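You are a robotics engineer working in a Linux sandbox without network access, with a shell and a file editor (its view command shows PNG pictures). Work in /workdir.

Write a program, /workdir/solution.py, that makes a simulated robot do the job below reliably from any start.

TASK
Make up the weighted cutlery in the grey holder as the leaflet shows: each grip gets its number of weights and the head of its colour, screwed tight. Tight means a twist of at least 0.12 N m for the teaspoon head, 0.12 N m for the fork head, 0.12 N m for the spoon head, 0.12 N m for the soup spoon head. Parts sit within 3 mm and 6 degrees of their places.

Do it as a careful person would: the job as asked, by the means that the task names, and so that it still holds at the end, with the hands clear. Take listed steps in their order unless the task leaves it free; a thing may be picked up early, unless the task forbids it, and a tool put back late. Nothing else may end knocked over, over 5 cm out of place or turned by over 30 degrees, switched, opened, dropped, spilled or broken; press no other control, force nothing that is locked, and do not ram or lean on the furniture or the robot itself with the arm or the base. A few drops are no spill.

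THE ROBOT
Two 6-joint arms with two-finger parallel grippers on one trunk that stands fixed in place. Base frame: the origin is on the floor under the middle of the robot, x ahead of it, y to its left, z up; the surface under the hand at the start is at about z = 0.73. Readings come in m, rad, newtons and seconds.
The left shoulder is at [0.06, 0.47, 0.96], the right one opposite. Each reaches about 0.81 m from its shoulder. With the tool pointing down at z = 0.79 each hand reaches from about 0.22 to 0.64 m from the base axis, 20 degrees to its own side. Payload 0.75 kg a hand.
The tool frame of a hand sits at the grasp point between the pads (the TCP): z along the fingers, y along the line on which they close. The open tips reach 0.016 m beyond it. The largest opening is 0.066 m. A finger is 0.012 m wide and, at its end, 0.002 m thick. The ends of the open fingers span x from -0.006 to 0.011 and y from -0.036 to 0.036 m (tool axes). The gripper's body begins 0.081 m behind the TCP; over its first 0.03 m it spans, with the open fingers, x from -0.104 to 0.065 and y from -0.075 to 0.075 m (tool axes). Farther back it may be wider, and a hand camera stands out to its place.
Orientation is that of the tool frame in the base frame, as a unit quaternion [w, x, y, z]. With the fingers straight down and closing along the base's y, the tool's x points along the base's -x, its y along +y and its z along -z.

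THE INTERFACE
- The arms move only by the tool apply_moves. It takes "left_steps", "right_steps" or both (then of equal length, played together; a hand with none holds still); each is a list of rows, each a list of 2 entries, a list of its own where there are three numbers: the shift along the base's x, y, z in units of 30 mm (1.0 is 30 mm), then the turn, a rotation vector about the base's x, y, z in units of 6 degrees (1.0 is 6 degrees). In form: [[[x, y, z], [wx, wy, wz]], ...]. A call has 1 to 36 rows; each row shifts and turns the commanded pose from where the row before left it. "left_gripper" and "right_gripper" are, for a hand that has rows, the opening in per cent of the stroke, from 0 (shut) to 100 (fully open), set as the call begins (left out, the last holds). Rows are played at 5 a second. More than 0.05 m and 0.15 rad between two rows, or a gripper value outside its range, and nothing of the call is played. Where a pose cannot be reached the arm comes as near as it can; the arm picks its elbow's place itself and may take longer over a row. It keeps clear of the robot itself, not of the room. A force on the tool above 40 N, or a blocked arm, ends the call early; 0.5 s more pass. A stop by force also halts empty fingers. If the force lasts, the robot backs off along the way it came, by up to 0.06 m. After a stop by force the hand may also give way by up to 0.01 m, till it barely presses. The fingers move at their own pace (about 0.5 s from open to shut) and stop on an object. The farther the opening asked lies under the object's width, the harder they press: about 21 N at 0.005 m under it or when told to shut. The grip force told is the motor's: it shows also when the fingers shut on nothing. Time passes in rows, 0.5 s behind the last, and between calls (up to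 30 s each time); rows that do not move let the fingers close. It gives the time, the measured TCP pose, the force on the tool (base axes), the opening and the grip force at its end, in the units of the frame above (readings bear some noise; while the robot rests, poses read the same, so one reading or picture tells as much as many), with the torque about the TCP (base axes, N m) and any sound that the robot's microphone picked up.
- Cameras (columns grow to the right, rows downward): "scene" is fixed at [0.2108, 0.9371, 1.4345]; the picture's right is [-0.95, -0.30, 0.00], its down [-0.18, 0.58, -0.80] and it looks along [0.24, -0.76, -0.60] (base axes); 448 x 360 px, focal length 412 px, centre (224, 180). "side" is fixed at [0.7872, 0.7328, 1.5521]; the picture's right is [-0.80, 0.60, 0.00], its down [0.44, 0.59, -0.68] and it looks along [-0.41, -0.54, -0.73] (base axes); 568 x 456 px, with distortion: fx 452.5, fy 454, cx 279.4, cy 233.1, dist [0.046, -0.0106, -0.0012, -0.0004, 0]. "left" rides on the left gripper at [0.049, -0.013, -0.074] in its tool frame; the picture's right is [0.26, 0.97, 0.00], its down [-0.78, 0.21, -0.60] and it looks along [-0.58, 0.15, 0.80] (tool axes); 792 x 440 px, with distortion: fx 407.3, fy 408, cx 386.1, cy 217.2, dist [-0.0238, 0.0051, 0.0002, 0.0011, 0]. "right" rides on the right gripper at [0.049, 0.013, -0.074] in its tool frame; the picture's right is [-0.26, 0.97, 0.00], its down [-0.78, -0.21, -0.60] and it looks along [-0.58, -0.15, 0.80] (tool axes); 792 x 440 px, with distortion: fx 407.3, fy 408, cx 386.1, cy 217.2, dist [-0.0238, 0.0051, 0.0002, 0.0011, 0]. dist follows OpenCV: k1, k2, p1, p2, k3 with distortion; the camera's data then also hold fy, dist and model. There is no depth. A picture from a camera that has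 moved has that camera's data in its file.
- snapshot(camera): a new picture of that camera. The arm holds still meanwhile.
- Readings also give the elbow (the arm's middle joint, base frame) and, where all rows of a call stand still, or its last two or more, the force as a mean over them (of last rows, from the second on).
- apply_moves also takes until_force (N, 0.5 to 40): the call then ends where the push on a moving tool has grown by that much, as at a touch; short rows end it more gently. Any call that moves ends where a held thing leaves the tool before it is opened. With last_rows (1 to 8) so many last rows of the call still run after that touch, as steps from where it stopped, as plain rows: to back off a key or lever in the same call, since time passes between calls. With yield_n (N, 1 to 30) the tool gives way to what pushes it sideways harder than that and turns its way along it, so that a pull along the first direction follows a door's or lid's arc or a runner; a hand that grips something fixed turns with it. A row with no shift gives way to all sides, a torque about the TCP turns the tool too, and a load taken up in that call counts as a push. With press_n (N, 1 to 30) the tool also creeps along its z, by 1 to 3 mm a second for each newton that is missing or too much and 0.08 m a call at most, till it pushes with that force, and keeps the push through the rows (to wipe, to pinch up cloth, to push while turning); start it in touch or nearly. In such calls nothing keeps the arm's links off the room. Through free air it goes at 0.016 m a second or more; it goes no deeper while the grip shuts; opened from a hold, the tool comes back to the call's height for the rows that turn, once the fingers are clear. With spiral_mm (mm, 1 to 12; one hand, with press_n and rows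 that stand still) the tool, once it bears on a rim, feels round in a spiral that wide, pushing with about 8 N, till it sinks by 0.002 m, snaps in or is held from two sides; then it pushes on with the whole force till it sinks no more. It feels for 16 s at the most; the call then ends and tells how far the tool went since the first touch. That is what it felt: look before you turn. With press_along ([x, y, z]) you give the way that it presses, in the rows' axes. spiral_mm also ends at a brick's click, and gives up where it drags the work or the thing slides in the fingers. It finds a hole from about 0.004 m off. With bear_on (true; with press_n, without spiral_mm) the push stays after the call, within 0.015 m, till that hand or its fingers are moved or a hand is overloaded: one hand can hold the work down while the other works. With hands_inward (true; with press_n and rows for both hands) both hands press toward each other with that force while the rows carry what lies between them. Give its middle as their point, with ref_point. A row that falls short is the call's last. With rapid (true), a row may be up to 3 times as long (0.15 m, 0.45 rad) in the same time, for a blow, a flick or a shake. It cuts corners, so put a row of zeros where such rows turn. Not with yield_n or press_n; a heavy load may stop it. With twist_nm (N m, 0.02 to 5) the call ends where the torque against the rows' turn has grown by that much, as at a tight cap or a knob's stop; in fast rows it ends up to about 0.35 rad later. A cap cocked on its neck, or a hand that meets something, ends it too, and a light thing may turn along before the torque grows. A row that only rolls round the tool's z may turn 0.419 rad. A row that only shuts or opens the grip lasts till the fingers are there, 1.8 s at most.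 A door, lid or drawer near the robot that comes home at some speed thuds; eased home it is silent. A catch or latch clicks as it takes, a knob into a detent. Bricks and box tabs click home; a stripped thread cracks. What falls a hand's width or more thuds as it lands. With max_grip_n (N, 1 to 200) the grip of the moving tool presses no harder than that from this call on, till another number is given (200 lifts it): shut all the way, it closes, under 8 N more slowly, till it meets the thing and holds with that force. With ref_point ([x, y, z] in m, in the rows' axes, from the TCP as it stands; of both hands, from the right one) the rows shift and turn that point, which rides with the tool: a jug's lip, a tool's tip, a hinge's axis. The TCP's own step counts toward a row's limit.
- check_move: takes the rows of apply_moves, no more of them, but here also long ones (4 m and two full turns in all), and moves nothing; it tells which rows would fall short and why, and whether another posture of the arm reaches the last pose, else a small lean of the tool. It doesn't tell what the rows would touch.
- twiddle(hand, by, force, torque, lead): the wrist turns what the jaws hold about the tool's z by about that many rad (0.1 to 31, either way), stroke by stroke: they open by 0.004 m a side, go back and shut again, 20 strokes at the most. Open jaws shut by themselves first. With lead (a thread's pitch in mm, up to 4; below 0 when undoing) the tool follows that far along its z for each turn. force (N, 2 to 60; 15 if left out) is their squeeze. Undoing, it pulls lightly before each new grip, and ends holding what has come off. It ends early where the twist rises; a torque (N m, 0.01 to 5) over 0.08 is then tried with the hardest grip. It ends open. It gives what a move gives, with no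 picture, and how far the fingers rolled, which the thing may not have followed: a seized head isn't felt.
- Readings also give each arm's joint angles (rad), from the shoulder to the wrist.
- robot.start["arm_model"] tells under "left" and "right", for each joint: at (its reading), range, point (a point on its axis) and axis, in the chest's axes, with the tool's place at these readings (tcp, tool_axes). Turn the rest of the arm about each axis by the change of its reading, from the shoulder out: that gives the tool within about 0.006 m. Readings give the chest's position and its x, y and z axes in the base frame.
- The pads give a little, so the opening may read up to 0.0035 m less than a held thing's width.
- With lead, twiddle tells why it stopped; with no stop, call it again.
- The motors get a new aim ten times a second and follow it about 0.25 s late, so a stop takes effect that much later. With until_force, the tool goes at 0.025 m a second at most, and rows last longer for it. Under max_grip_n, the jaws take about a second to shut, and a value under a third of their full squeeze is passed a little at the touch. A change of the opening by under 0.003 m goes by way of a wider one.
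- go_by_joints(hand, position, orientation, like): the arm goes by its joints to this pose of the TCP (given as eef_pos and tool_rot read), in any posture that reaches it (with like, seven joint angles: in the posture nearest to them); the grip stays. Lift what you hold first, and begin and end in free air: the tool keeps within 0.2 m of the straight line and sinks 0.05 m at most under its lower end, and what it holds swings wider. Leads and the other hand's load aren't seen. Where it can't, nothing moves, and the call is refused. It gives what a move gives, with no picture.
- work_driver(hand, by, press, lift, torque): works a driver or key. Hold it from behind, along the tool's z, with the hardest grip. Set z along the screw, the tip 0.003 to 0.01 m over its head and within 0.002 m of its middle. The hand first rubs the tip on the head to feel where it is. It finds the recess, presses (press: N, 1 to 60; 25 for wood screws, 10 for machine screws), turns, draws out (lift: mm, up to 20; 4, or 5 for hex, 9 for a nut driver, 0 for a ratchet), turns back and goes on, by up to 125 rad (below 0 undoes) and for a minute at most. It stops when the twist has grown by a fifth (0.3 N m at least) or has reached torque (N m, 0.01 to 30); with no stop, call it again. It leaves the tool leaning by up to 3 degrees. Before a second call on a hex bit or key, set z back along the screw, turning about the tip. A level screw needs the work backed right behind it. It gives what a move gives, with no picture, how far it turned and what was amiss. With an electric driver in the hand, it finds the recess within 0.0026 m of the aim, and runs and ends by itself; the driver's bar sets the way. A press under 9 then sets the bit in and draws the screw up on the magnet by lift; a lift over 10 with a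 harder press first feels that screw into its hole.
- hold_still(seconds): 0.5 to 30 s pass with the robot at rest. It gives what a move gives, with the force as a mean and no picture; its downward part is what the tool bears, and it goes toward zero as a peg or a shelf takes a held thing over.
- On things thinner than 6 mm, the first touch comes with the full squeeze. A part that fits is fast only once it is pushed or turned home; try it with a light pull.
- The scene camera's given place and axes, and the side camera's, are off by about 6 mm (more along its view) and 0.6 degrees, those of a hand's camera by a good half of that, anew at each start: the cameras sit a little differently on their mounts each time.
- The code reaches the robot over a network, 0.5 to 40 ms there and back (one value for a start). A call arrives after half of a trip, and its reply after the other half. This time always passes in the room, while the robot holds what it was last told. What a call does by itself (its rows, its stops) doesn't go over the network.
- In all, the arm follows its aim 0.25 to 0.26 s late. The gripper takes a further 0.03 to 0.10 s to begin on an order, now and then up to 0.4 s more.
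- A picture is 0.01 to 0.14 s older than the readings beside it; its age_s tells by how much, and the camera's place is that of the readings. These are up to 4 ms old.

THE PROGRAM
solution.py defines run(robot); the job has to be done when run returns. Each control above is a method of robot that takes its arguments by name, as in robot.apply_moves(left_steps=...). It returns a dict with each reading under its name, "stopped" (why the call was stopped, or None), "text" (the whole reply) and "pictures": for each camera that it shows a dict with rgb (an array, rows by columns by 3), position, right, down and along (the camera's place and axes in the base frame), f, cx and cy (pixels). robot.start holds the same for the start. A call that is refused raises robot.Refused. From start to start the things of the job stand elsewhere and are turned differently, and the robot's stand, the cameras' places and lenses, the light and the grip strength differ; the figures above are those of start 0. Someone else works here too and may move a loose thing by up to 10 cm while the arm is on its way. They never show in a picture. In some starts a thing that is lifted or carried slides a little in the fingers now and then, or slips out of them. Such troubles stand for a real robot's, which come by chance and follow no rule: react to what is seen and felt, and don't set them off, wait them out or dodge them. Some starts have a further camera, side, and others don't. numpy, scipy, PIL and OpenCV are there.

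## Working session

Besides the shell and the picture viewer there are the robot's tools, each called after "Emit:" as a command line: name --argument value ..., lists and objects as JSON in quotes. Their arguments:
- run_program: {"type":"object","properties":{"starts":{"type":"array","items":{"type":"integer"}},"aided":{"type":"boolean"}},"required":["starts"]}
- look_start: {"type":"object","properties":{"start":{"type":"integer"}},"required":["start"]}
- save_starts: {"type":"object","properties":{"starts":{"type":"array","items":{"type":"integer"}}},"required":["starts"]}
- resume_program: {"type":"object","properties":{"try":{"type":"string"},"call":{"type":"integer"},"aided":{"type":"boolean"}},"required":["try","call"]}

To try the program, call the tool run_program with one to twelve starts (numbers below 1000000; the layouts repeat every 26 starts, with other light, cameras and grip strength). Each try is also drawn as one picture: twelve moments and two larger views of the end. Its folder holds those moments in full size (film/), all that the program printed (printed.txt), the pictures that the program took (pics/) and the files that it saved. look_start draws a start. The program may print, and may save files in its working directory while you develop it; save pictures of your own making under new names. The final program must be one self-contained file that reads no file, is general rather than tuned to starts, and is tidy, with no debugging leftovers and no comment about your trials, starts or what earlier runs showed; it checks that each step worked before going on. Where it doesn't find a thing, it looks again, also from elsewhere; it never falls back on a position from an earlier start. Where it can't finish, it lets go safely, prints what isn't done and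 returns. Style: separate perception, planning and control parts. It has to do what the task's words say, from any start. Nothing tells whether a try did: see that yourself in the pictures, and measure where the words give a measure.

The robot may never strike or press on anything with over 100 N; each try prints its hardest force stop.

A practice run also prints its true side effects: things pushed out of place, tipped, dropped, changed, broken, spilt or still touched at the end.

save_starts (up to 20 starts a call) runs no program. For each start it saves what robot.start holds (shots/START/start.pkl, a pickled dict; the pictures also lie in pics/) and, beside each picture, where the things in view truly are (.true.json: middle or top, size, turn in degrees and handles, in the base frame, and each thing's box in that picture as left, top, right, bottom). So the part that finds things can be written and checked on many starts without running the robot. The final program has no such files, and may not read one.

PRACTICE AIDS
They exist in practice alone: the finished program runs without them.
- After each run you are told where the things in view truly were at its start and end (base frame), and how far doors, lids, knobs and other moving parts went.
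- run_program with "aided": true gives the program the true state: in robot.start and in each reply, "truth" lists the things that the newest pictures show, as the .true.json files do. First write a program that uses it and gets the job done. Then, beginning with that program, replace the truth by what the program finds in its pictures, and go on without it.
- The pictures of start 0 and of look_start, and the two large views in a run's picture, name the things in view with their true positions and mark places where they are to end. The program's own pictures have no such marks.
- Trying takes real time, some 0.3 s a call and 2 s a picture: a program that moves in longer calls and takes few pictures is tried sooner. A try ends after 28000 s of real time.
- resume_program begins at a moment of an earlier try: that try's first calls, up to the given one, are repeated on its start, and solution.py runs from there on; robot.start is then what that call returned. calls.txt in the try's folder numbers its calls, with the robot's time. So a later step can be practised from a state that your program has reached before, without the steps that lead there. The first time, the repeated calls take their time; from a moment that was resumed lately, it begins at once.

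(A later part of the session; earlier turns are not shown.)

```bash
cd /workdir; cat src/a_common.py src/b_kinematics.py
```

```text
"""Makes up the weighted cutlery: grips into the holder, weights into the grips, heads screwed on.

Parts of this file: geometry, kinematics, perception, planning, control, and the job itself.
Lengths are in m, angles in rad, and a pose is a 4 x 4 matrix. A part's own frame has its origin
in the middle of its foot and z along its length.
"""
import functools
import itertools
from collections import deque, namedtuple

import cv2
import numpy as np
import scipy.sparse as sparse
from scipy.sparse.linalg import spsolve
from scipy.spatial import ConvexHull, KDTree
from scipy.spatial.transform import Rotation

MM = 0.001
DEG = np.pi / 180
HANDS = ("left", "right")
EX, EY, EZ = np.eye(3)
TABLE_Z = 0.73
TABLE_AREA = np.array([[0.20, -0.58], [0.86, 0.68]])

# What the leaflet asks for, in the order of its steps and of the holder's sockets.
RECIPE = {"yellow": 1, "green": 2, "blue": 3, "red": 4}

# Sizes of the parts.
GRIP_SIDE, GRIP_LENGTH = 28 * MM, 108 * MM
GRIP_ENDS = ((0.0, -1), (GRIP_LENGTH, 1))
WEIGHT_RADIUS, WEIGHT_LENGTH = 7.75 * MM, 20 * MM
STUB_RADIUS, STUB_LENGTH = 7.5 * MM, 14.2 * MM
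THREAD_PITCH, THREAD_LENGTH, HEAD_SEAT = 2 * MM, 6 * MM, 95 * MM
COLLAR_RADIUS, COLLAR_TOP = 13.7 * MM, 29.8 * MM
HEAD_LENGTH = {"yellow": 103 * MM, "green": 123 * MM, "blue": 119 * MM, "red": 115 * MM}
BOWL_RADIUS = {"yellow": 13 * MM, "green": 13 * MM, "blue": 19 * MM, "red": 23 * MM}
SOCKET_PITCH, SOCKET_SIDE, SOCKET_RIM, PLATE_TOP = 66 * MM, 40.8 * MM, 39.3 * MM, 8 * MM
RACK_SIZE = np.array([46.5, 233.6, 22]) * MM
LEAFLET_SIZE, LEAFLET_LEAN = (0.42, 0.30), 30 * DEG


# ======================================================================================
# Geometry
# ======================================================================================

def rotation(vector):
    """Rotation matrices from rotation vectors of any leading shape."""
    vector = np.asarray(vector, float)
    return Rotation.from_rotvec(vector.reshape(-1, 3)).as_matrix().reshape(vector.shape + (3,))


def rotation_vector(matrix):
    return Rotation.from_matrix(matrix.reshape(-1, 3, 3)).as_rotvec().reshape(matrix.shape[:-1])


def about(axis, angle):
    return rotation(np.multiply.outer(angle, axis))


def transposed(matrix):
    return np.swapaxes(matrix, -1, -2)


def times(matrix, vector):
    return np.einsum("...ij,...j->...i", matrix, vector)


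def unit(vector):
    return vector / np.maximum(np.linalg.norm(vector, axis=-1, keepdims=True), 1e-12)


def wrapped(angle, period=2 * np.pi):
    return (angle + period / 2) % period - period / 2


def pose(turn=np.eye(3), place=(0.0, 0.0, 0.0)):
    place = np.asarray(place, float)
    out = np.zeros(np.broadcast_shapes(turn.shape[:-2], place.shape[:-1]) + (4, 4))
    out[..., :3, :3], out[..., :3, 3], out[..., 3, 3] = turn, place, 1.0
    return out


def inverse(frame):
    turn = transposed(frame[..., :3, :3])
    return pose(turn, -times(turn, frame[..., :3, 3]))


def carried(frame, points):
    """Points of a frame, expressed in the frame's parent."""
    return points @ transposed(frame[..., :3, :3]) + (
        frame[..., :3, 3] if np.ndim(points) == 1 else frame[..., None, :3, 3])


def shifted(frame, offset):
    return pose(frame[..., :3, :3], frame[..., :3, 3] + offset)


def nudged(frame, twist):
    """The frame turned about its own origin by twist[:3] and shifted by twist[3:]."""
    return pose(rotation(twist[..., :3]) @ frame[..., :3, :3], frame[..., :3, 3] + twist[..., 3:])


def difference(frame, base):
    """The twist that nudges base onto frame."""
    turn = rotation_vector(frame[..., :3, :3] @ transposed(base[..., :3, :3]))
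    return np.concatenate([turn, frame[..., :3, 3] - base[..., :3, 3]], -1)


def turned_about(frame, point, turn):
    return pose(turn @ frame[..., :3, :3], point + times(turn, frame[..., :3, 3] - point))


def aligning(source, target):
    """The smallest rotation that takes one unit vector onto another."""
    cross = np.cross(source, target)
    return rotation(unit(cross) * np.arctan2(np.linalg.norm(cross), source @ target))


def heading(vector):
    return np.arctan2(vector[..., 1], vector[..., 0])


def cross_matrix(vector):
    return np.cross(np.eye(3), vector[..., None, :])


def grid(*axes):
    return np.stack(np.meshgrid(*axes, indexing="ij"), -1).reshape(-1, len(axes))


def box(low, high):
    return grid(*zip(low, high)).astype(float)


def lathe(profile, sides=24):
    """Corners of a body of revolution about z with the given (radius, z) profile."""
    angles = np.arange(sides) * 2 * np.pi / sides
    return np.concatenate([np.c_[r * np.cos(angles), r * np.sin(angles), np.full(sides, z)]
                           for r, z in profile])


def rounded_box(low, high, radius):
    ball = lathe([(np.cos(a), np.sin(a)) for a in np.linspace(-np.pi / 2, np.pi / 2, 7)], 12)
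    corners = box(np.add(low, radius), np.subtract(high, radius))
    points = (corners[:, None] + radius * ball).reshape(-1, 3)
    return points[ConvexHull(points).vertices]


def faces(corners):
    """The planes (n, c) of a convex body, n . x + c <= 0 inside, padded to twelve."""
    planes = np.unique(np.round(ConvexHull(corners).equations, 6), axis=0)
    return np.resize(planes, (12, 4))


# ======================================================================================
# Kinematics
# ======================================================================================

FINGER_END = 15.5 * MM
PAD_X = 3.5 * MM


def finger_bodies(width):
    """Corners of the convex pieces of both fingers in the tool frame, at an opening."""
    blade = np.array([[x, y, FINGER_END] for x in (-0.5 * MM, 9 * MM) for y in (0, 2 * MM)]
                     + [[x, y, -47 * MM] for x in (-23 * MM, 22 * MM) for y in (4.5 * MM, 28 * MM)])
    knuckle = box(np.array([-29, 6.5, -72]) * MM, np.array([29, 30, -47]) * MM)
    return [(piece + EY * width / 2) * [1, side, 1] for piece in (blade, knuckle) for side in (-1, 1)]


def tool_turn(azimuth, lean):
    """Fingers down, then leaned to point towards the azimuth; they close along a level line."""
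    return about(EZ, azimuth) @ about(EY, np.pi - np.asarray(lean, float))


class Arm:
    """One arm: its nominal chain, and what the pictures have shown about how it departs from it.

    errors holds six joint offsets, the sag of the three pitch joints under their load, a shift of
    the shoulder, and the turn and shift of the camera on its mount.
    """

    SPREAD = np.r_[np.array([1.5, 0.8, 1.0, 4.0, 1.0, 4.0, 0.05, 0.3, 0.6]) * DEG,
                   np.array([6, 6, 6]) * MM, np.full(3, 0.3 * DEG), np.full(3, 3.5 * MM)]
    MOUNT = slice(12, 18)

    def __init__(self, hand, start):
        model = start["arm_model"][hand]
        points, limits = np.array(model["point"]), np.delete(model["range"], 2, 0)
        self.hand = hand
        self.sign = np.sign(model["axis"][0][2])
        self.shoulder = points[1] + start["chest position"]
        self.low, self.high = limits.T
        upper = about(EY, -model["at"][1]) @ about(EZ, -self.sign * model["at"][0]) @ (points[3] - points[1])
        self.upper = upper * [1, 0, 1]
        self.forearm = np.linalg.norm(points[5] - points[3])
        self.wrist = np.linalg.norm(model["tcp"] - points[5])
        picture = start["pictures"][hand]
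        tool = pose(np.transpose(model["tool_axes"]), start[hand + "_eef_pos"])
        self.mount = inverse(tool) @ pose(camera_axes(picture), picture["position"])
        self.errors = np.zeros(18)
        self.prior = np.zeros(18)
        self.information = np.diag(self.SPREAD ** -2.0)

    def chain(self, joints):
        """A point on each joint's axis, the axes, and the tool's pose."""
        q, s = np.moveaxis(joints, -1, 0), self.sign
        waist = about(EZ, s * q[0])
        upper = waist @ about(EY, q[1])
        fore = upper @ about(EY, q[2])
        rolled = fore @ about(EZ, s * q[3])
        tool = rolled @ about(EY, q[4]) @ about(EZ, s * q[5])
        elbow = self.shoulder + upper @ self.upper
        wrist = elbow + fore[..., 2] * self.forearm
        shoulder = np.broadcast_to(self.shoulder, elbow.shape)
        points = np.stack([shoulder, shoulder, elbow, wrist, wrist, wrist], -2)
        axes = np.stack([s * waist[..., 2], waist[..., 1], waist[..., 1], s * fore[..., 2],
                         rolled[..., 1], s * tool[..., 2]], -2)
        return points, axes, pose(tool, wrist + tool[..., 2] * self.wrist)

    def forward(self, joints):
        return self.chain(joints)[2]

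    def loads(self, joints):
        """Rough gravity torque on the shoulder, elbow and wrist pitch."""
        points, axes, tool = self.chain(joints)
        shoulder, elbow, wrist = points[..., 1, :], points[..., 2, :], points[..., 3, :]
        centres = [(shoulder + elbow) / 2, (elbow + wrist) / 2, (wrist + tool[..., :3, 3]) / 2]
        return np.stack([sum(np.sum(axes[..., j, :] * np.cross(c - points[..., j, :], -7.5 * EZ), -1)
                             for c in centres[k:]) for k, j in enumerate((1, 2, 4))], -1)

    def joint_errors(self, joints):
        out = np.zeros_like(joints) + self.errors[:6]
        out[..., [1, 2, 4]] += self.errors[6:9] * self.loads(joints)
        return out

    def true_pose(self, joints, read=None):
        """Where the tool truly is at these joint readings; read is the finer reading of its pose."""
        bent = shifted(self.forward(joints + self.joint_errors(joints)), self.errors[9:12])
        return bent if read is None else nudged(bent, difference(read, self.forward(joints)))

    def camera_mount(self):
        return nudged(self.mount, self.errors[self.MOUNT])

    def camera(self, joints, read):
        """The camera's true poses, and how their twists change with the errors."""
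        tool = self.true_pose(joints, read)
        camera = tool @ self.camera_mount()
        points, axes, _ = self.chain(joints + self.joint_errors(joints))
        slope = np.zeros((len(joints), 6, 18))
        slope[:, :3, :6] = transposed(axes)
        slope[:, 3:, :6] = transposed(np.cross(axes, camera[:, None, :3, 3] - points))
        slope[:, :, 6:9] = slope[:, :, [1, 2, 4]] * self.loads(joints)[:, None]
        slope[:, 3:, 9:12] = np.eye(3)
        slope[:, :3, 12:15] = slope[:, 3:, 15:18] = tool[:, :3, :3]
        return camera, slope

    def backward(self, tool):
        """Nominal joint angles for tool poses, elbow up and wrist bent down; NaN out of reach."""
        wrist = tool[..., :3, 3] - tool[..., :3, 2] * self.wrist - self.shoulder
        upper, crank = np.linalg.norm(self.upper), np.arctan2(self.upper[0], self.upper[2])
        cosine = (np.sum(wrist ** 2, -1) - upper ** 2 - self.forearm ** 2) / (2 * upper * self.forearm)
        bend = np.arccos(np.clip(cosine, -1, 1))
        waist = heading(wrist)
        pitch = (np.arctan2(np.hypot(wrist[..., 0], wrist[..., 1]), wrist[..., 2]) - crank
                 - np.arctan2(self.forearm * np.sin(bend), upper + self.forearm * np.cos(bend)))
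        rest = transposed(about(EZ, waist) @ about(EY, pitch + bend + crank)) @ tool[..., :3, :3]
        joints = np.stack([self.sign * waist, pitch, bend + crank, self.sign * heading(rest[..., 2]),
                           np.arccos(np.clip(rest[..., 2, 2], -1, 1)),
                           self.sign * np.arctan2(rest[..., 2, 1], -rest[..., 2, 0])], -1)
        return np.where(np.abs(cosine)[..., None] <= 1, joints, np.nan)

    def joints_for(self, tool):
        """Joint readings at which the tool truly has these poses; NaN out of reach."""
        joints = self.backward(shifted(tool, -self.errors[9:12]))
        return joints - self.joint_errors(np.nan_to_num(joints))

    def slack(self, joints):
        """How far postures keep from the joints' ends, a stretched arm and a straight wrist."""
        ends = np.minimum(joints - self.low, self.high - joints).min(-1)
        least = np.minimum(ends, np.minimum(joints[..., 2] - 0.45, joints[..., 4] - 0.15))
        return np.nan_to_num(np.minimum(least, 1.9 - np.abs(joints[..., 3])), nan=-1.0)


def camera_axes(picture):
    axes = np.transpose([picture["right"], picture["down"], picture["along"]])
    return Rotation.from_matrix(axes).as_matrix()


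def joints_read(reading, hand):
    return np.delete(reading[hand + "_joint angles"], 2)


def pose_read(reading, hand):
    turn = Rotation.from_quat(np.roll(reading[hand + "_tool_rot"], -1)).as_matrix()
    return pose(turn, reading[hand + "_eef_pos"])
```

```bash
cd /workdir; sed -n 1,300p src/d_world.py
```

```text
# ======================================================================================
# Perception: the things on the table and the arms' errors, estimated together
# ======================================================================================

Sighting = namedtuple("Sighting", "view thing relative weights target")
JITTER = np.r_[np.full(3, 0.07 * DEG), np.full(3, 0.35 * MM)]
SIGHTING_FLOOR = np.r_[np.full(3, 0.1 * DEG), np.full(3, 0.15 * MM)]
LEAST_SHIFT = 3.5 * MM
HALF_WIDTH = {"grip": GRIP_SIDE / 2, "weight": WEIGHT_RADIUS, "head": COLLAR_RADIUS}


def freedom(tilt, yaw, level, height):
    """A spread for a twist, given in degrees and mm."""
    return np.array([tilt * DEG, tilt * DEG, yaw * DEG, level * MM, level * MM, height * MM])


class Thing:
    """Something on the table. Its pose may depart from the first guess by about its spread."""

    def __init__(self, kind, colour, frame, spread=None):
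        self.kind, self.colour, self.shape = kind, colour, make_shape(kind, colour)
        self.pose = self.guess = frame
        self.spread = self.resting_spread() if spread is None else spread
        self.seated = False
        self.end_known = kind != "grip" or self.upright
        self.misses = 0

    def __str__(self):
        return f"{self.colour} {self.kind}"

    @property
    def upright(self):
        return self.pose[2, 2] > 0.8

    @property
    def middle(self):
        return carried(self.pose, self.shape.middle)

    @property
    def propped(self):
        """Whether the thing's height is left open, since it may lean on others."""
        return self.spread[5] > 10 * MM

    def frames(self):
        """The thing's pose and, for a lying one that looks the same either way, that pose end for end."""
        flipped = self.pose @ pose(about(EX, np.pi), 2 * self.shape.middle)
        return [self.pose] + [flipped] * (not self.upright and (self.kind == "weight" or not self.end_known))

    def cone(self, view):
        """The direction of the thing from a camera and the angle within which it lies."""
        offset = self.middle - view.camera[:3, 3]
        return unit(offset), np.arcsin(min((self.shape.radius + 5 * MM) / np.linalg.norm(offset), 1.0))

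    def overlaps(self, other, view):
        (own, own_angle), (their, their_angle) = self.cone(view), other.cone(view)
        return own @ their > np.cos(own_angle + their_angle)

    def may_show_in(self, view):
        place = carried(inverse(view.camera), self.middle)
        return place[2] > 0 and view.contains(view.project(place),
                                              -view.focal[0] * self.shape.radius / max(place[2], 0.02))

    def distance_to(self, frame):
        """How far the thing's ends, or the corners of a grip, would move sideways on taking another pose."""
        ends = np.array([0.0, 2 * self.shape.middle[2]])[:, None] * EZ
        shift = np.linalg.norm((carried(frame, ends) - carried(self.pose, ends))[:, :2], axis=1).max()
        return max(shift, abs(difference(frame, self.pose)[2]) * 33 * MM * (self.kind == "grip"))

    def resting_spread(self):
        if not self.upright:
            return freedom(6 if self.kind == "head" else 1, 60, 100, 3)
        if self.kind == "head":
            return freedom(0.7, 0.1, 100, 5)
        return freedom(0.1, 0.1 if self.kind == "weight" else 60, 100, 0.15)

    def loose_spread(self):
        """How far the thing may seem off in one picture, through the camera's errors and its own."""
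        return np.minimum(self.spread + freedom(0.7, 0, 3, 2), freedom(10, 15, 8, 4))


def skin(corners, spacing):
    """Points on the faces of the box around some corners."""
    low, high = corners.min(0), corners.max(0)
    points = grid(*[np.linspace(a, b, int(np.ceil((b - a) / spacing)) + 1) for a, b in zip(low, high)])
    return points[np.any((points == low) | (points == high), 1)]


def head_profiles(colour):
    """(radius, z) profiles of the room that a head's stub, collar, stem and bowl take up as it turns."""
    top, wide = HEAD_LENGTH[colour], BOWL_RADIUS[colour]
    neck = 58 * MM
    bowl = [(max(wide * np.sin(a) ** 0.7, 4 * MM), neck + (top - neck) * (1 - np.cos(a)) / 2)
            for a in np.linspace(0, 3.14, 9)]
    if colour == "green":
        bowl = [(5 * MM, neck)] + [(wide, z) for z in np.linspace(neck + 16 * MM, top, 7)]
    return ([(STUB_RADIUS, z) for z in np.linspace(0, STUB_LENGTH, 3)],
            [(COLLAR_RADIUS, z) for z in np.linspace(STUB_LENGTH, COLLAR_TOP, 3)],
            [(5 * MM, z) for z in np.linspace(COLLAR_TOP, neck, 5)], bowl)


@functools.cache
def bulk(kind, colour):
    """A thing as clouds of surface points, one for each convex part."""
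    if kind == "head":
        return [lathe(profile, 14) for profile in head_profiles(colour)]
    if kind == "weight":
        return [lathe([(WEIGHT_RADIUS, z) for z in np.linspace(0, WEIGHT_LENGTH, 4)], 10)]
    shape = make_shape(kind, colour)
    return [skin(corners, 7.5 * MM) for corners, tint in shape.pieces if kind != "holder" or tint == DARK]


def surface(thing):
    return carried(thing.pose, np.concatenate(bulk(thing.kind, thing.colour)))


def postures(kind):
    """Ways in which a thing can rest on the table: its turn and the height of its middle."""
    middle = make_shape(kind, "wood").middle[2]
    yaws = {"grip": np.arange(0, 90, 22.5), "rack": np.arange(-90, 90, 7.5)}.get(kind, [0])
    standing = [(about(EZ, yaw * DEG), middle + base) for yaw in yaws for base in (0, PLATE_TOP)[:1 + (kind == "head")]]
    yaws = {"grip": np.arange(0, 180, 10), "head": np.arange(0, 360, 30), "weight": np.arange(0, 180, 30)}
    return standing + [(about(EZ, yaw * DEG) @ about(EY, np.pi / 2), HALF_WIDTH[kind])
                       for yaw in yaws.get(kind, [])]


def likeness(view, mask, kind, shape, frames):
    """For poses of a part's middle: how well its corners lie on a mask, and how much of the mask it covers."""
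    placed = inverse(view.camera) @ frames
    corners = np.concatenate([corners for corners, _ in shape.pieces])[::7] - shape.middle
    pixels = view.project(carried(placed, 0.92 * corners))
    worth = cv2.GaussianBlur(np.where(mask, 1.0, 0.5 * (view.tints != LIGHT)).astype(np.float32), (0, 0), 1.5)
    inside = np.where(view.contains(pixels), view.sample(worth, pixels), 0.5).mean(1)
    marks = np.argwhere(mask)[:, ::-1]
    rays = unit(view.rays(marks[::len(marks) // 40 + 1].astype(float)))
    middles, axes = placed[:, :3, 3], placed[:, :3, 2]
    depths, slopes = middles @ rays.T, axes @ rays.T
    offsets = np.sum(middles * axes, 1, keepdims=True) - depths * slopes
    along = np.clip(-offsets / (1.001 - slopes ** 2), *0.8 * shape.middle[2] * np.array([-1, 1]))
    squares = np.sum(middles ** 2, 1, keepdims=True) - depths ** 2 + along * (2 * offsets + along * (1 - slopes ** 2))
    return inside + 0.7 * np.sum(squares < (1.2 * HALF_WIDTH[kind]) ** 2, 1) / max(len(rays), 10)


def propped_guesses(kind, colour, middles, masks):
    """The part at any tilt, near one of some middles, that is most like the masks; a head both ways round."""
    shape, random = make_shape(kind, colour), np.random.default_rng(0)
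    frames = pose(Rotation.from_quat(random.standard_normal((4000, 4))).as_matrix(), random.choice(middles, 4000))
    for scatter in (1.0, 0.7, 0.5, 0.3, 0.2):
        frames = nudged(frames, scatter * freedom(20, 20, 10, 10) * random.standard_normal((len(frames), 6)))
        scores = sum(likeness(view, mask, kind, shape, frames) for view, mask in masks.items())
        lowest = frames[:, 2, 3] - np.abs(frames[:, 2, 2]) * shape.middle[2]
        frames = np.repeat(frames[np.argsort(10.0 * (lowest < TABLE_Z - 3 * MM) - scores)[:40]], 40, 0)
    pivot = EZ * (STUB_LENGTH + COLLAR_TOP) / 2 if kind == "head" else shape.middle
    frame = frames[0] @ pose(place=-shape.middle)
    return [Thing(kind, colour, way, freedom(30, 60, 100, 30))
            for way in (frame, frame @ pose(about(EX, np.pi), 2 * pivot)) if kind == "head" or way[2, 2] > 0]


def head_on(grip, gap=0.0):
    """The head of a grip, that far from home."""
    head = Thing("head", grip.colour, grip.pose @ pose(place=EZ * (HEAD_SEAT + gap)),
                 freedom(1.5, 0.1, 2, 3))
    head.seated = True
    return head


def silhouette(view, things, tint):
    """The pixels that these things cover with a tint."""
    mask, back = np.zeros(view.tints.shape, np.uint8), inverse(view.camera)
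    for points in (carried(back @ thing.pose, corners) for thing in things
                   for corners, own in thing.shape.pieces if own == tint):
        if points[:, 2].min() > 0.01:
            hull = cv2.convexHull(np.round(view.project(points) * 4).astype(np.int32))
            cv2.fillConvexPoly(mask, hull, 1, shift=2)
    return mask


def blobs(mask, least):
    """The pixel lists of a mask's larger patches, largest first."""
    mask = cv2.morphologyEx(mask.astype(np.uint8), cv2.MORPH_OPEN, np.ones((3, 3), np.uint8))
    count, labels, stats, _ = cv2.connectedComponentsWithStats(mask, connectivity=4)
    order = [k for k in np.argsort(-stats[:, 4]) if k > 0 and stats[k, 4] >= least]
    return [cv2.findNonZero((labels == k).astype(np.uint8)).reshape(-1, 2) for k in order]


def holder_guesses(view):
    """Poses of the holder that pairs of its coloured labels suggest."""
    labels = []
    for colour in RECIPE:
        for pixels in blobs(cv2.dilate((view.tints == TINT[colour]).astype(np.uint8), np.ones((3, 3))), 150):
            points = view.on_level(pixels, TABLE_Z + PLATE_TOP)[:, :2].astype(np.float32)
            middle, sides, _ = cv2.minAreaRect(points)
            if 45 * MM < max(sides) < 75 * MM and 11 * MM < min(sides) < 26 * MM:
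                labels.append((label_place(colour)[:2], np.array(middle)))
    guesses = []
    for own, seen in labels:
        for own_other, seen_other in labels:
            gap = own[1] - own_other[1]
            if gap > 0 and abs(np.linalg.norm(seen - seen_other) / gap - 1) < 0.15:
                turn = about(EZ, heading(seen - seen_other) - np.pi / 2)
                place = (seen + seen_other - turn[:2, :2] @ (own + own_other)) / 2
                guesses.append((gap, pose(turn, [*place, TABLE_Z])))
    return [frame for _, frame in sorted(guesses, key=lambda guess: -guess[0])[:3]]


def raised_points(views):
    """Places of distinct marks that two views agree on and that lie above the table."""
    finder, matcher = cv2.SIFT_create(700), cv2.BFMatcher()
    marks = []
    for view in views:
        keys, descriptors = finder.detectAndCompute(cv2.cvtColor(view.rgb, cv2.COLOR_RGB2GRAY), None)
        if len(keys) > 10:
            rays = unit(view.rays(np.array([key.pt for key in keys]))) @ view.camera[:3, :3].T
            marks.append((view.camera[:3, 3], rays, descriptors))
    points = [np.zeros((0, 3))]
    for index, (eye, rays, descriptors) in enumerate(marks):
        for other_eye, other_rays, other_descriptors in marks[:index]:
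            pairs = [(best.queryIdx, best.trainIdx) for best, second
                     in matcher.knnMatch(descriptors, other_descriptors, 2) if best.distance < 0.8 * second.distance]
            pairs = np.array(pairs, int).reshape(-1, 2)
            a, b = rays[pairs[:, 0]], other_rays[pairs[:, 1]]
            normal = np.cross(a, b)
            square = np.sum(normal ** 2, 1) + 1e-12
            found = eye + a * (np.sum(np.cross(other_eye - eye, b) * normal, 1) / square)[:, None]
            points.append(found[(np.abs(unit(normal) @ (other_eye - eye)) < 4 * MM) & (square > 0.03)])
    points = np.concatenate(points)
    low, high = np.r_[TABLE_AREA[0], TABLE_Z + 0.045], np.r_[TABLE_AREA[1] + [0.15, 0], TABLE_Z + 0.3]
    return points[np.all((points > low) & (points < high), 1)]


def print_on(views, raster):
    """Which points of a raster on a plane are dark print in most of the views that show them, and in two at least."""
    shown = inked = 0
    for view in views:
        pixels, visible = view.sight_of(carried(inverse(view.camera), raster))
        ink = cv2.morphologyEx(view.sample(view.rgb, pixels).min(2), cv2.MORPH_BLACKHAT, np.ones((13, 13)))
        shown, inked = shown + visible, inked + (visible & (ink > 0.2 * view.white.min()))
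    return (inked >= 2) & (inked > 0.6 * shown)


def find_leaflet(views):
    """The corners of the standing leaflet, on the safe side, from the marks printed on it."""
    points = raised_points(views)
    if len(points) < 30:
        return None
    turns = about(EZ, np.arange(-45, 45.1, 1.0) * DEG) @ about(EY, LEAFLET_LEAN)
    depths = np.sort(turns[..., 0] @ points.T)
    counts = np.array([np.searchsorted(row, row + 8 * MM) - np.arange(len(row)) for row in depths])
    best, start = np.unravel_index(counts.argmax(), counts.shape)
    normal, across, upward = turns[best].T
    sheet = points[np.abs(points @ normal - depths[best, start] - 4 * MM) < 5 * MM]
    if len(sheet) < 30:
        return None
    foot = sheet.mean(0) - upward * (sheet[:, 2].mean() - TABLE_Z) / upward[2]
    step, (width, height) = 2 * MM, LEAFLET_SIZE
    columns = np.arange(-width, width, step)
    raster = foot + np.arange(0.02, height, step)[:, None, None] * upward + columns[:, None] * across
    covered = np.convolve(print_on(views, raster).sum(0), np.ones(round((width - 0.02) / step)), "same")
    middles = columns[covered >= 0.99 * covered.max()]
    ends = middles[0] - width / 2 - 3 * MM, middles[-1] + width / 2 + 3 * MM
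    return foot + grid(ends, [0, height]) @ np.array([across, upward])


class World:
    """All that the pictures have shown."""

    def __init__(self, arms):
        self.arms = arms
        self.things, self.sightings = [], []
        self.holder = self.leaflet = None

    def loose(self, kind, colour=None):
        return [t for t in self.things if t.kind == kind and colour in (None, t.colour) and not t.seated]

    def replace(self, old, new):
        """Old sightings stay with the old record, where they still tell about the arms."""
        self.things = [t for t in self.things if t is not old] + ([new] if new else [])

    def hiding(self, view, thing, apart, held):
        """The solids that may hide a thing in a view, in the camera's frame, and their tints."""
        back = inverse(view.camera)
        others = [t for t in [*self.things, *held] if t is not thing and t is not apart and t.overlaps(thing, view)]
        solids = [view.finger_solids()] + [planes_in(back @ t.pose, t.shape.solids) for t in others]
        tints = [np.full(len(solids[0]), DARK)] + [t.shape.tints for t in others]
        return np.concatenate(solids), np.concatenate(tints)

    def fit(self, thing, views, search, spread=None, apart=None, held=()):
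        sights = [(view, view.camera, self.hiding(view, thing, apart, held)) for view in views]
        return Fit(thing.shape, thing.pose, thing.loose_spread() if spread is None else spread, sights, search)

    def record(self, view, thing, fit, index=0):
        weights, target = fit.evidence(index)
        turn = np.kron(np.eye(2), view.camera[:3, :3])
        white = np.linalg.inv(np.linalg.cholesky(np.eye(6) + (weights * SIGHTING_FLOOR ** 2) @ weights.T))
        self.sightings = [s for s in self.sightings if s.view is not view or s.thing is not thing]
        self.sightings.append(Sighting(view, thing, inverse(view.camera) @ fit.pose,
                                       white @ weights @ turn, white @ target))

    def track(self, view, search=5 * MM, held=()):
        """Looks for the known things where they should be; returns the fits of those that were."""
        found = {}
```

```bash
cd /workdir; sed -n 300,600p src/d_world.py
```

```text
        found = {}
        for thing in self.things:
            if thing.may_show_in(view):
                fit = self.fit(thing, [view], search, held=held)
                if fit.convincing:
                    self.record(view, thing, fit)
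                    thing.misses, found[thing] = 0, fit
                elif fit.expected.sum() >= 20 and fit.quality < 0.25:
                    thing.misses += 1
        return found

    def update(self, views, held=()):
        """Takes in new views; gives the things that were seen again, and those that are new."""
        seen = {thing for view in views for thing in self.track(view, held=held)}
        self.solve()
        self.place_cameras(views)
        self.things = [t for t in self.things if t.misses < 2 or t.seated or t.kind not in HALF_WIDTH]
        new = [] if held else self.discover(views, propped=len(views) > 1)
        if new:
            self.solve()
        return seen, new

    def measure(self, view, thing):
        """Fits a loose part afresh in a close view; gives its record, a new one if it has shifted, or None."""
        yaws = (0, -30, 30) if thing.kind == "grip" and thing.upright else (0,)
        trials = [Thing(thing.kind, thing.colour, nudged(thing.pose, freedom(0, yaw, 0, 0))) for yaw in yaws]
        spread = np.minimum(thing.spread + freedom(0.3, 0, 0, 1), freedom(8, 20, 12, 4))
        fits = [self.fit(trial, [view], search, spread, apart=thing)
                for trial, search in [(trials[0], 3 * MM)] + [(trial, 10 * MM) for trial in trials]]
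        fit = fits[0] if fits[0].quality > 0.8 else max(fits, key=lambda fit: fit.quality)
        if not fit.convincing:
            return None
        if thing.distance_to(fit.pose) > LEAST_SHIFT:
            moved = Thing(thing.kind, thing.colour,
                          nudged(thing.guess, difference(fit.pose, thing.guess) * [0, 0, 1, 1, 1, 0]), thing.spread)
            moved.pose, moved.end_known = fit.pose, thing.end_known
            self.replace(thing, moved)
            thing = moved
        self.record(view, thing, fit)
        return thing

    def present_pose(self, view, thing, spread, held=()):
        """Where a thing that has some play is in this very view, or None if it can't be made out."""
        fit = self.fit(thing, [view], 5 * MM, spread, held=held)
        return fit.pose if fit.convincing else None

    def shows(self, view, thing):
        """Whether the pixels that this thing alone would give its tint do have that tint."""
        tint = TINT[thing.colour]
        others = cv2.dilate(silhouette(view, self.things, tint), np.ones((9, 9)))
        tints = view.tints[(silhouette(view, [thing], tint) > others) & (view.free_of_fingers() > 0)]
        note("shows", len(tints), np.mean(tints == tint) if len(tints) else 0.0)
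        return len(tints) > 60 and np.mean(tints == tint) > 0.5

    def head_gap(self, view, grip):
        """A grip's head as a view from the side shows it, and how far it is from home, or None for that."""
        trials = [head_on(grip, share * THREAD_LENGTH) for share in (0.0, 0.5, 1.0)]
        fit = max((self.fit(head, [view], 4 * MM, freedom(1.5, 0.1, 2, 2)) for head in trials),
                  key=lambda fit: fit.quality)
        if not fit.convincing:
            return trials[-1], None
        gap = (inverse(trials[0].pose) @ fit.pose)[2, 3]
        return head_on(grip, gap), gap

    def held_pose(self, view, thing, expected):
        """Where a held part is in the tool frame, as seen near where it is expected, or None."""
        camera = view.arm.camera_mount()
        probe = Thing(thing.kind, thing.colour, view.camera @ inverse(camera) @ expected)
        sights = [(view, camera, self.hiding(view, probe, None, ()))]
        best = None
        trials = [(2, 1.2, 2, 0), (6, 4, 5, 0)] + [(8, 5, 5, slide) for slide in (7, 13, 19, 25)] + [(15, 10, 12, 0)]
        for tilt, shift, search, slide in trials:
            spread = np.r_[np.array([0.7, tilt, 0.7]) * DEG, np.array([shift, 0.7, shift]) * MM]
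            downward = -EZ @ view.camera[:3, :3] @ camera[:3, :3].T
            fit = Fit(thing.shape, shifted(expected, downward * slide * MM), spread, sights, search * MM)
            if best is None or fit.matched.sum() > best.matched.sum() + 2:
                best = fit
            if best.quality >= 0.8:
                break
        return best.pose if best.convincing else None

    def hollowness(self, view, grip):
        """How much darker than its rim the middle of that end of a grip is which faces the camera, or None."""
        fit = self.fit(grip, [view], 5 * MM)
        placed, ring = inverse(view.camera) @ fit.pose, lathe([(1, 0)], 16)
        height = GRIP_LENGTH * (placed[:3, 2] @ placed[:3, 3] < 0)
        pixels = view.project(carried(placed, np.array([r * MM * ring + EZ * height for r in (3, 6, 10)])))
        if not fit.convincing or not view.contains(pixels).all():
            return None
        centre, inner, outer = view.sample(cv2.GaussianBlur(view.rgb, (0, 0), 0.8), pixels).max(2) + 5.0
        shades = np.median([centre / outer, inner / outer], 1)
        note("bore", grip, height, shades)
        return 1 - np.minimum(shades, 1).mean()

    def sight_holder(self, view):
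        """Finds the holder in a view by its labels, however far off the camera still is."""
        for frame in holder_guesses(view):
            candidate = Thing("holder", "grey", frame)
            fit = self.fit(candidate, [view], 8 * MM, freedom(4, 4, 20, 20), apart=self.holder)
            if fit.convincing and fit.matched.sum() >= 80:
                if self.holder is None:
                    self.holder = candidate
                    self.things.append(candidate)
                self.record(view, self.holder, fit)
                return True
        return False

    def behind_leaflet(self, view, point):
        if self.leaflet is None:
            return False
        corner, eye = self.leaflet[0], view.camera[:3, 3]
        sides = np.c_[self.leaflet[1] - corner, self.leaflet[2] - corner, eye - point]
        shares = np.linalg.solve(sides, eye - corner)
        return bool(np.all((shares > 0) & (shares < 1)))

    def kinds_with(self, tint):
        """The kinds and colours of the loose things that may show a tint."""
        done = [(t.kind, t.colour) for t in self.things if t.seated]
        return ([("rack", "wood")] * (tint == WOOD) + [("weight", "brass")] * (tint == GOLD)
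                + [(kind, colour) for kind in ("grip", "head") for colour in RECIPE
                   if TINT[colour] == tint and (kind, colour) not in done])

    def on_table(self, view, point):
        inside = np.all((point[:2] > TABLE_AREA[0]) & (point[:2] < TABLE_AREA[1]))
        return inside and not self.behind_leaflet(view, point)

    def unexplained(self, view, tint):
        """The pixels of a tint that no known thing accounts for."""
        return (view.tints == tint) & (cv2.dilate(silhouette(view, self.things, tint), np.ones((7, 7))) == 0)

    def candidates(self, view, pixels, tint):
        """The things and postures whose silhouettes best match a patch of a tint."""
        ranked = []
        for kind, colour in self.kinds_with(tint):
            shape = make_shape(kind, colour)
            for turn, height in postures(kind):
                middle = view.on_level(pixels.mean(0), TABLE_Z + height)
                if self.on_table(view, middle):
                    thing = Thing(kind, colour, pose(turn, middle - turn @ shape.middle))
                    mask = silhouette(view, [thing], tint)
                    shared = np.count_nonzero(mask[pixels[:, 1], pixels[:, 0]])
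                    overlap = shared / (cv2.countNonZero(mask) + len(pixels) - shared)
                    ranked.append((overlap + 0.1 * thing.upright, thing))
        ranked.sort(key=lambda entry: -entry[0])
        return [thing for overlap, thing in ranked[:4] if overlap > 0.55]

    def propped_candidates(self, view, pixels, tint, views):
        """Parts that may lean on other things where a patch of a tint is seen."""
        middles = view.on_level(pixels.mean(0), TABLE_Z + np.arange(0.01, 0.11, 0.006)[:, None])
        if tint == WOOD or not self.on_table(view, middles[0]):
            return []
        masks = {other: self.unexplained(other, tint) for other in views}
        return [thing for kind in self.kinds_with(tint) for thing in propped_guesses(*kind, middles, masks)]

    def supports(self, thing):
        """Whether a thing is off the table and in touch with another."""
        gaps = KDTree(np.concatenate([surface(other) for other in self.things])).query(surface(thing))[0]
        return bool(thing.middle[2] > TABLE_Z + 12.5 * MM and gaps.min() < 7 * MM)

    def discover(self, views, agreement=0.62, propped=False):
        """Adds things for the coloured patches that no known thing accounts for."""
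        found = []
        for view, tint in itertools.product(views, (WOOD, RED, GREEN, BLUE, GOLD)):
            if tint != WOOD or not self.loose("rack"):
                for pixels in blobs(self.unexplained(view, tint), 1500 if tint == WOOD else 70):
                    candidates = self.candidates(view, pixels, tint)
                    candidates += self.propped_candidates(view, pixels, tint, views) if propped else []
                    found.append(self.identify(candidates, view, views, agreement))
        return [thing for thing in found if thing]

    def identify(self, candidates, source, views, agreement):
        """Keeps the candidate that the views bear out best, if they agree on it well enough."""
        trials = []
        for thing in candidates:
            spread = np.minimum(thing.spread, freedom(6, 20, 15, 5))
            first = self.fit(thing, [source], 7 * MM, spread)
            if first.quality >= 0.55 and first.matched.sum() >= 8:
                thing.pose = first.pose
                showing = [view for view in views if view is source or thing.may_show_in(view)]
                fit = self.fit(thing, showing, 6 * MM, spread)
                thing.pose = fit.pose
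                trials += [(thing, showing, fit)] * (not thing.propped or self.supports(thing))
        if not trials:
            return None
        thing, views, fit = max(trials, key=lambda trial: trial[2].quality + 0.05 * trial[0].upright
                                - 0.12 * trial[0].propped)
        views = [view for view, count in zip(views, fit.expected) if count >= 12]
        singles = [self.fit(thing, [view], 5 * MM) for view in views]
        good = [single.convincing for single in singles]
        sure = sum(good) >= 2 and np.mean(good) >= 0.6 or good == [True] and singles[0].beyond_doubt
        if not sure or fit.quality < agreement + 0.12 * thing.propped:
            return None
        if thing.kind != "weight":
            self.things = [t for t in self.things if t not in self.loose(thing.kind, thing.colour)]
        self.things.append(thing)
        for view, single in zip(views, singles):
            if single.convincing:
                self.record(view, thing, single)
        return thing

    def review(self, views, agreement=0.65):
        """Strikes out the parts that the views, taken together, do not bear out."""
        for thing in self.loose("weight") + self.loose("grip") + self.loose("head"):
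            showing = [view for view in views if thing.may_show_in(view)]
            if showing and self.fit(thing, showing, 2 * MM).quality < agreement:
                self.replace(thing, None)
                self.sightings = [s for s in self.sightings if s.thing is not thing]

    def solve(self, rounds=2):
        """Adjusts the arms' errors, each view's jitter and the things' poses to all sightings."""
        if not self.sightings:
            return
        views = list(dict.fromkeys(s.view for s in self.sightings))
        things = list(dict.fromkeys(s.thing for s in self.sightings))
        arms = list(self.arms.values())
        by_view = np.array([views.index(s.view) for s in self.sightings])
        by_thing = np.array([things.index(s.thing) for s in self.sightings])
        by_arm = np.array([arms.index(s.view.arm) for s in self.sightings])
        relative, weights, target = (np.array([s[k] for s in self.sightings]) for k in (2, 3, 4))
        first_thing = 18 * len(arms) + 6 * len(views)
        columns = np.c_[18 * by_arm[:, None] + np.arange(18), 18 * len(arms) + 6 * by_view[:, None] + np.arange(6),
                        first_thing + 6 * by_thing[:, None] + np.arange(6)]
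        spreads = np.concatenate([JITTER] * len(views) + [t.spread for t in things])
        prior = sparse.block_diag([arm.information for arm in arms] + [sparse.diags(spreads ** -2.0)], "csr")
        for _ in range(rounds):
            cameras, slopes = (part[by_view] for part in self.place_cameras(views))
            poses = np.array([t.pose for t in things])[by_thing]
            misfit = times(weights, difference(inverse(cameras) @ poses, relative)) - target
            on_thing = weights @ np.kron(np.eye(2), transposed(cameras[:, :3, :3]))
            on_view = -on_thing
            on_view[..., :3] += on_thing[..., 3:] @ cross_matrix(poses[:, :3, 3] - cameras[:, :3, 3])
            trust = (1 + np.sum(misfit ** 2, 1) / 16) ** -0.5
            entries = np.concatenate([on_view @ slopes, on_view, on_thing], 2) * trust[:, None, None]
            table = sparse.csr_matrix((entries.ravel(), np.repeat(columns, 6, 0).ravel(),
                                       np.arange(0, entries.size + 1, 30)), (misfit.size, prior.shape[0]))
            drift = np.concatenate([arm.errors - arm.prior for arm in arms] + [view.jitter for view in views]
                                   + [difference(t.pose, t.guess) for t in things])
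            pull = table.T @ (misfit * trust[:, None]).ravel() + prior @ drift
            step = -spsolve((table.T @ table + prior).tocsc(), pull)
            for arm, change in zip(arms, step[:18 * len(arms)].reshape(-1, 18)):
                arm.errors = arm.errors + change
            for view, change in zip(views, step[18 * len(arms):first_thing].reshape(-1, 6)):
                view.jitter = view.jitter + change
            for thing, change in zip(things, step[first_thing:].reshape(-1, 6)):
                thing.pose = nudged(thing.pose, change)
        self.place_cameras(views)

    def place_cameras(self, views):
        """Brings the views' camera poses up to date; returns them and their slopes in the arms' errors."""
        cameras, slopes = np.zeros((len(views), 4, 4)), np.zeros((len(views), 6, 18))
        for arm in self.arms.values():
            own = [k for k, view in enumerate(views) if view.arm is arm]
            if own:
                cameras[own], slopes[own] = arm.camera(np.array([views[k].joints for k in own]),
                                                       np.array([views[k].read for k in own]))
        cameras = nudged(cameras, np.array([view.jitter for view in views]))
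        for view, camera in zip(views, cameras):
            view.camera = camera
        return cameras, slopes

    def calibrate(self, views):
        """Learns the arms' errors from the holder alone; says whether each arm has seen it."""
        seen = [view for view in views if self.sight_holder(view)]
        self.solve(25)
        self.place_cameras(views)
        return all(any(view.arm is arm for view in seen) for arm in self.arms.values())

    def take_stock(self, views):
        """Finds all things in a series of views, in two passes; the first sharpens the cameras' poses."""
        for agreement in (0.0, 0.62):
            self.discover(views, agreement)
            for view in views:
                self.track(view, 7 * MM)
            self.solve(6)
            self.place_cameras(views)
            if not agreement:
                self.review(views)
```

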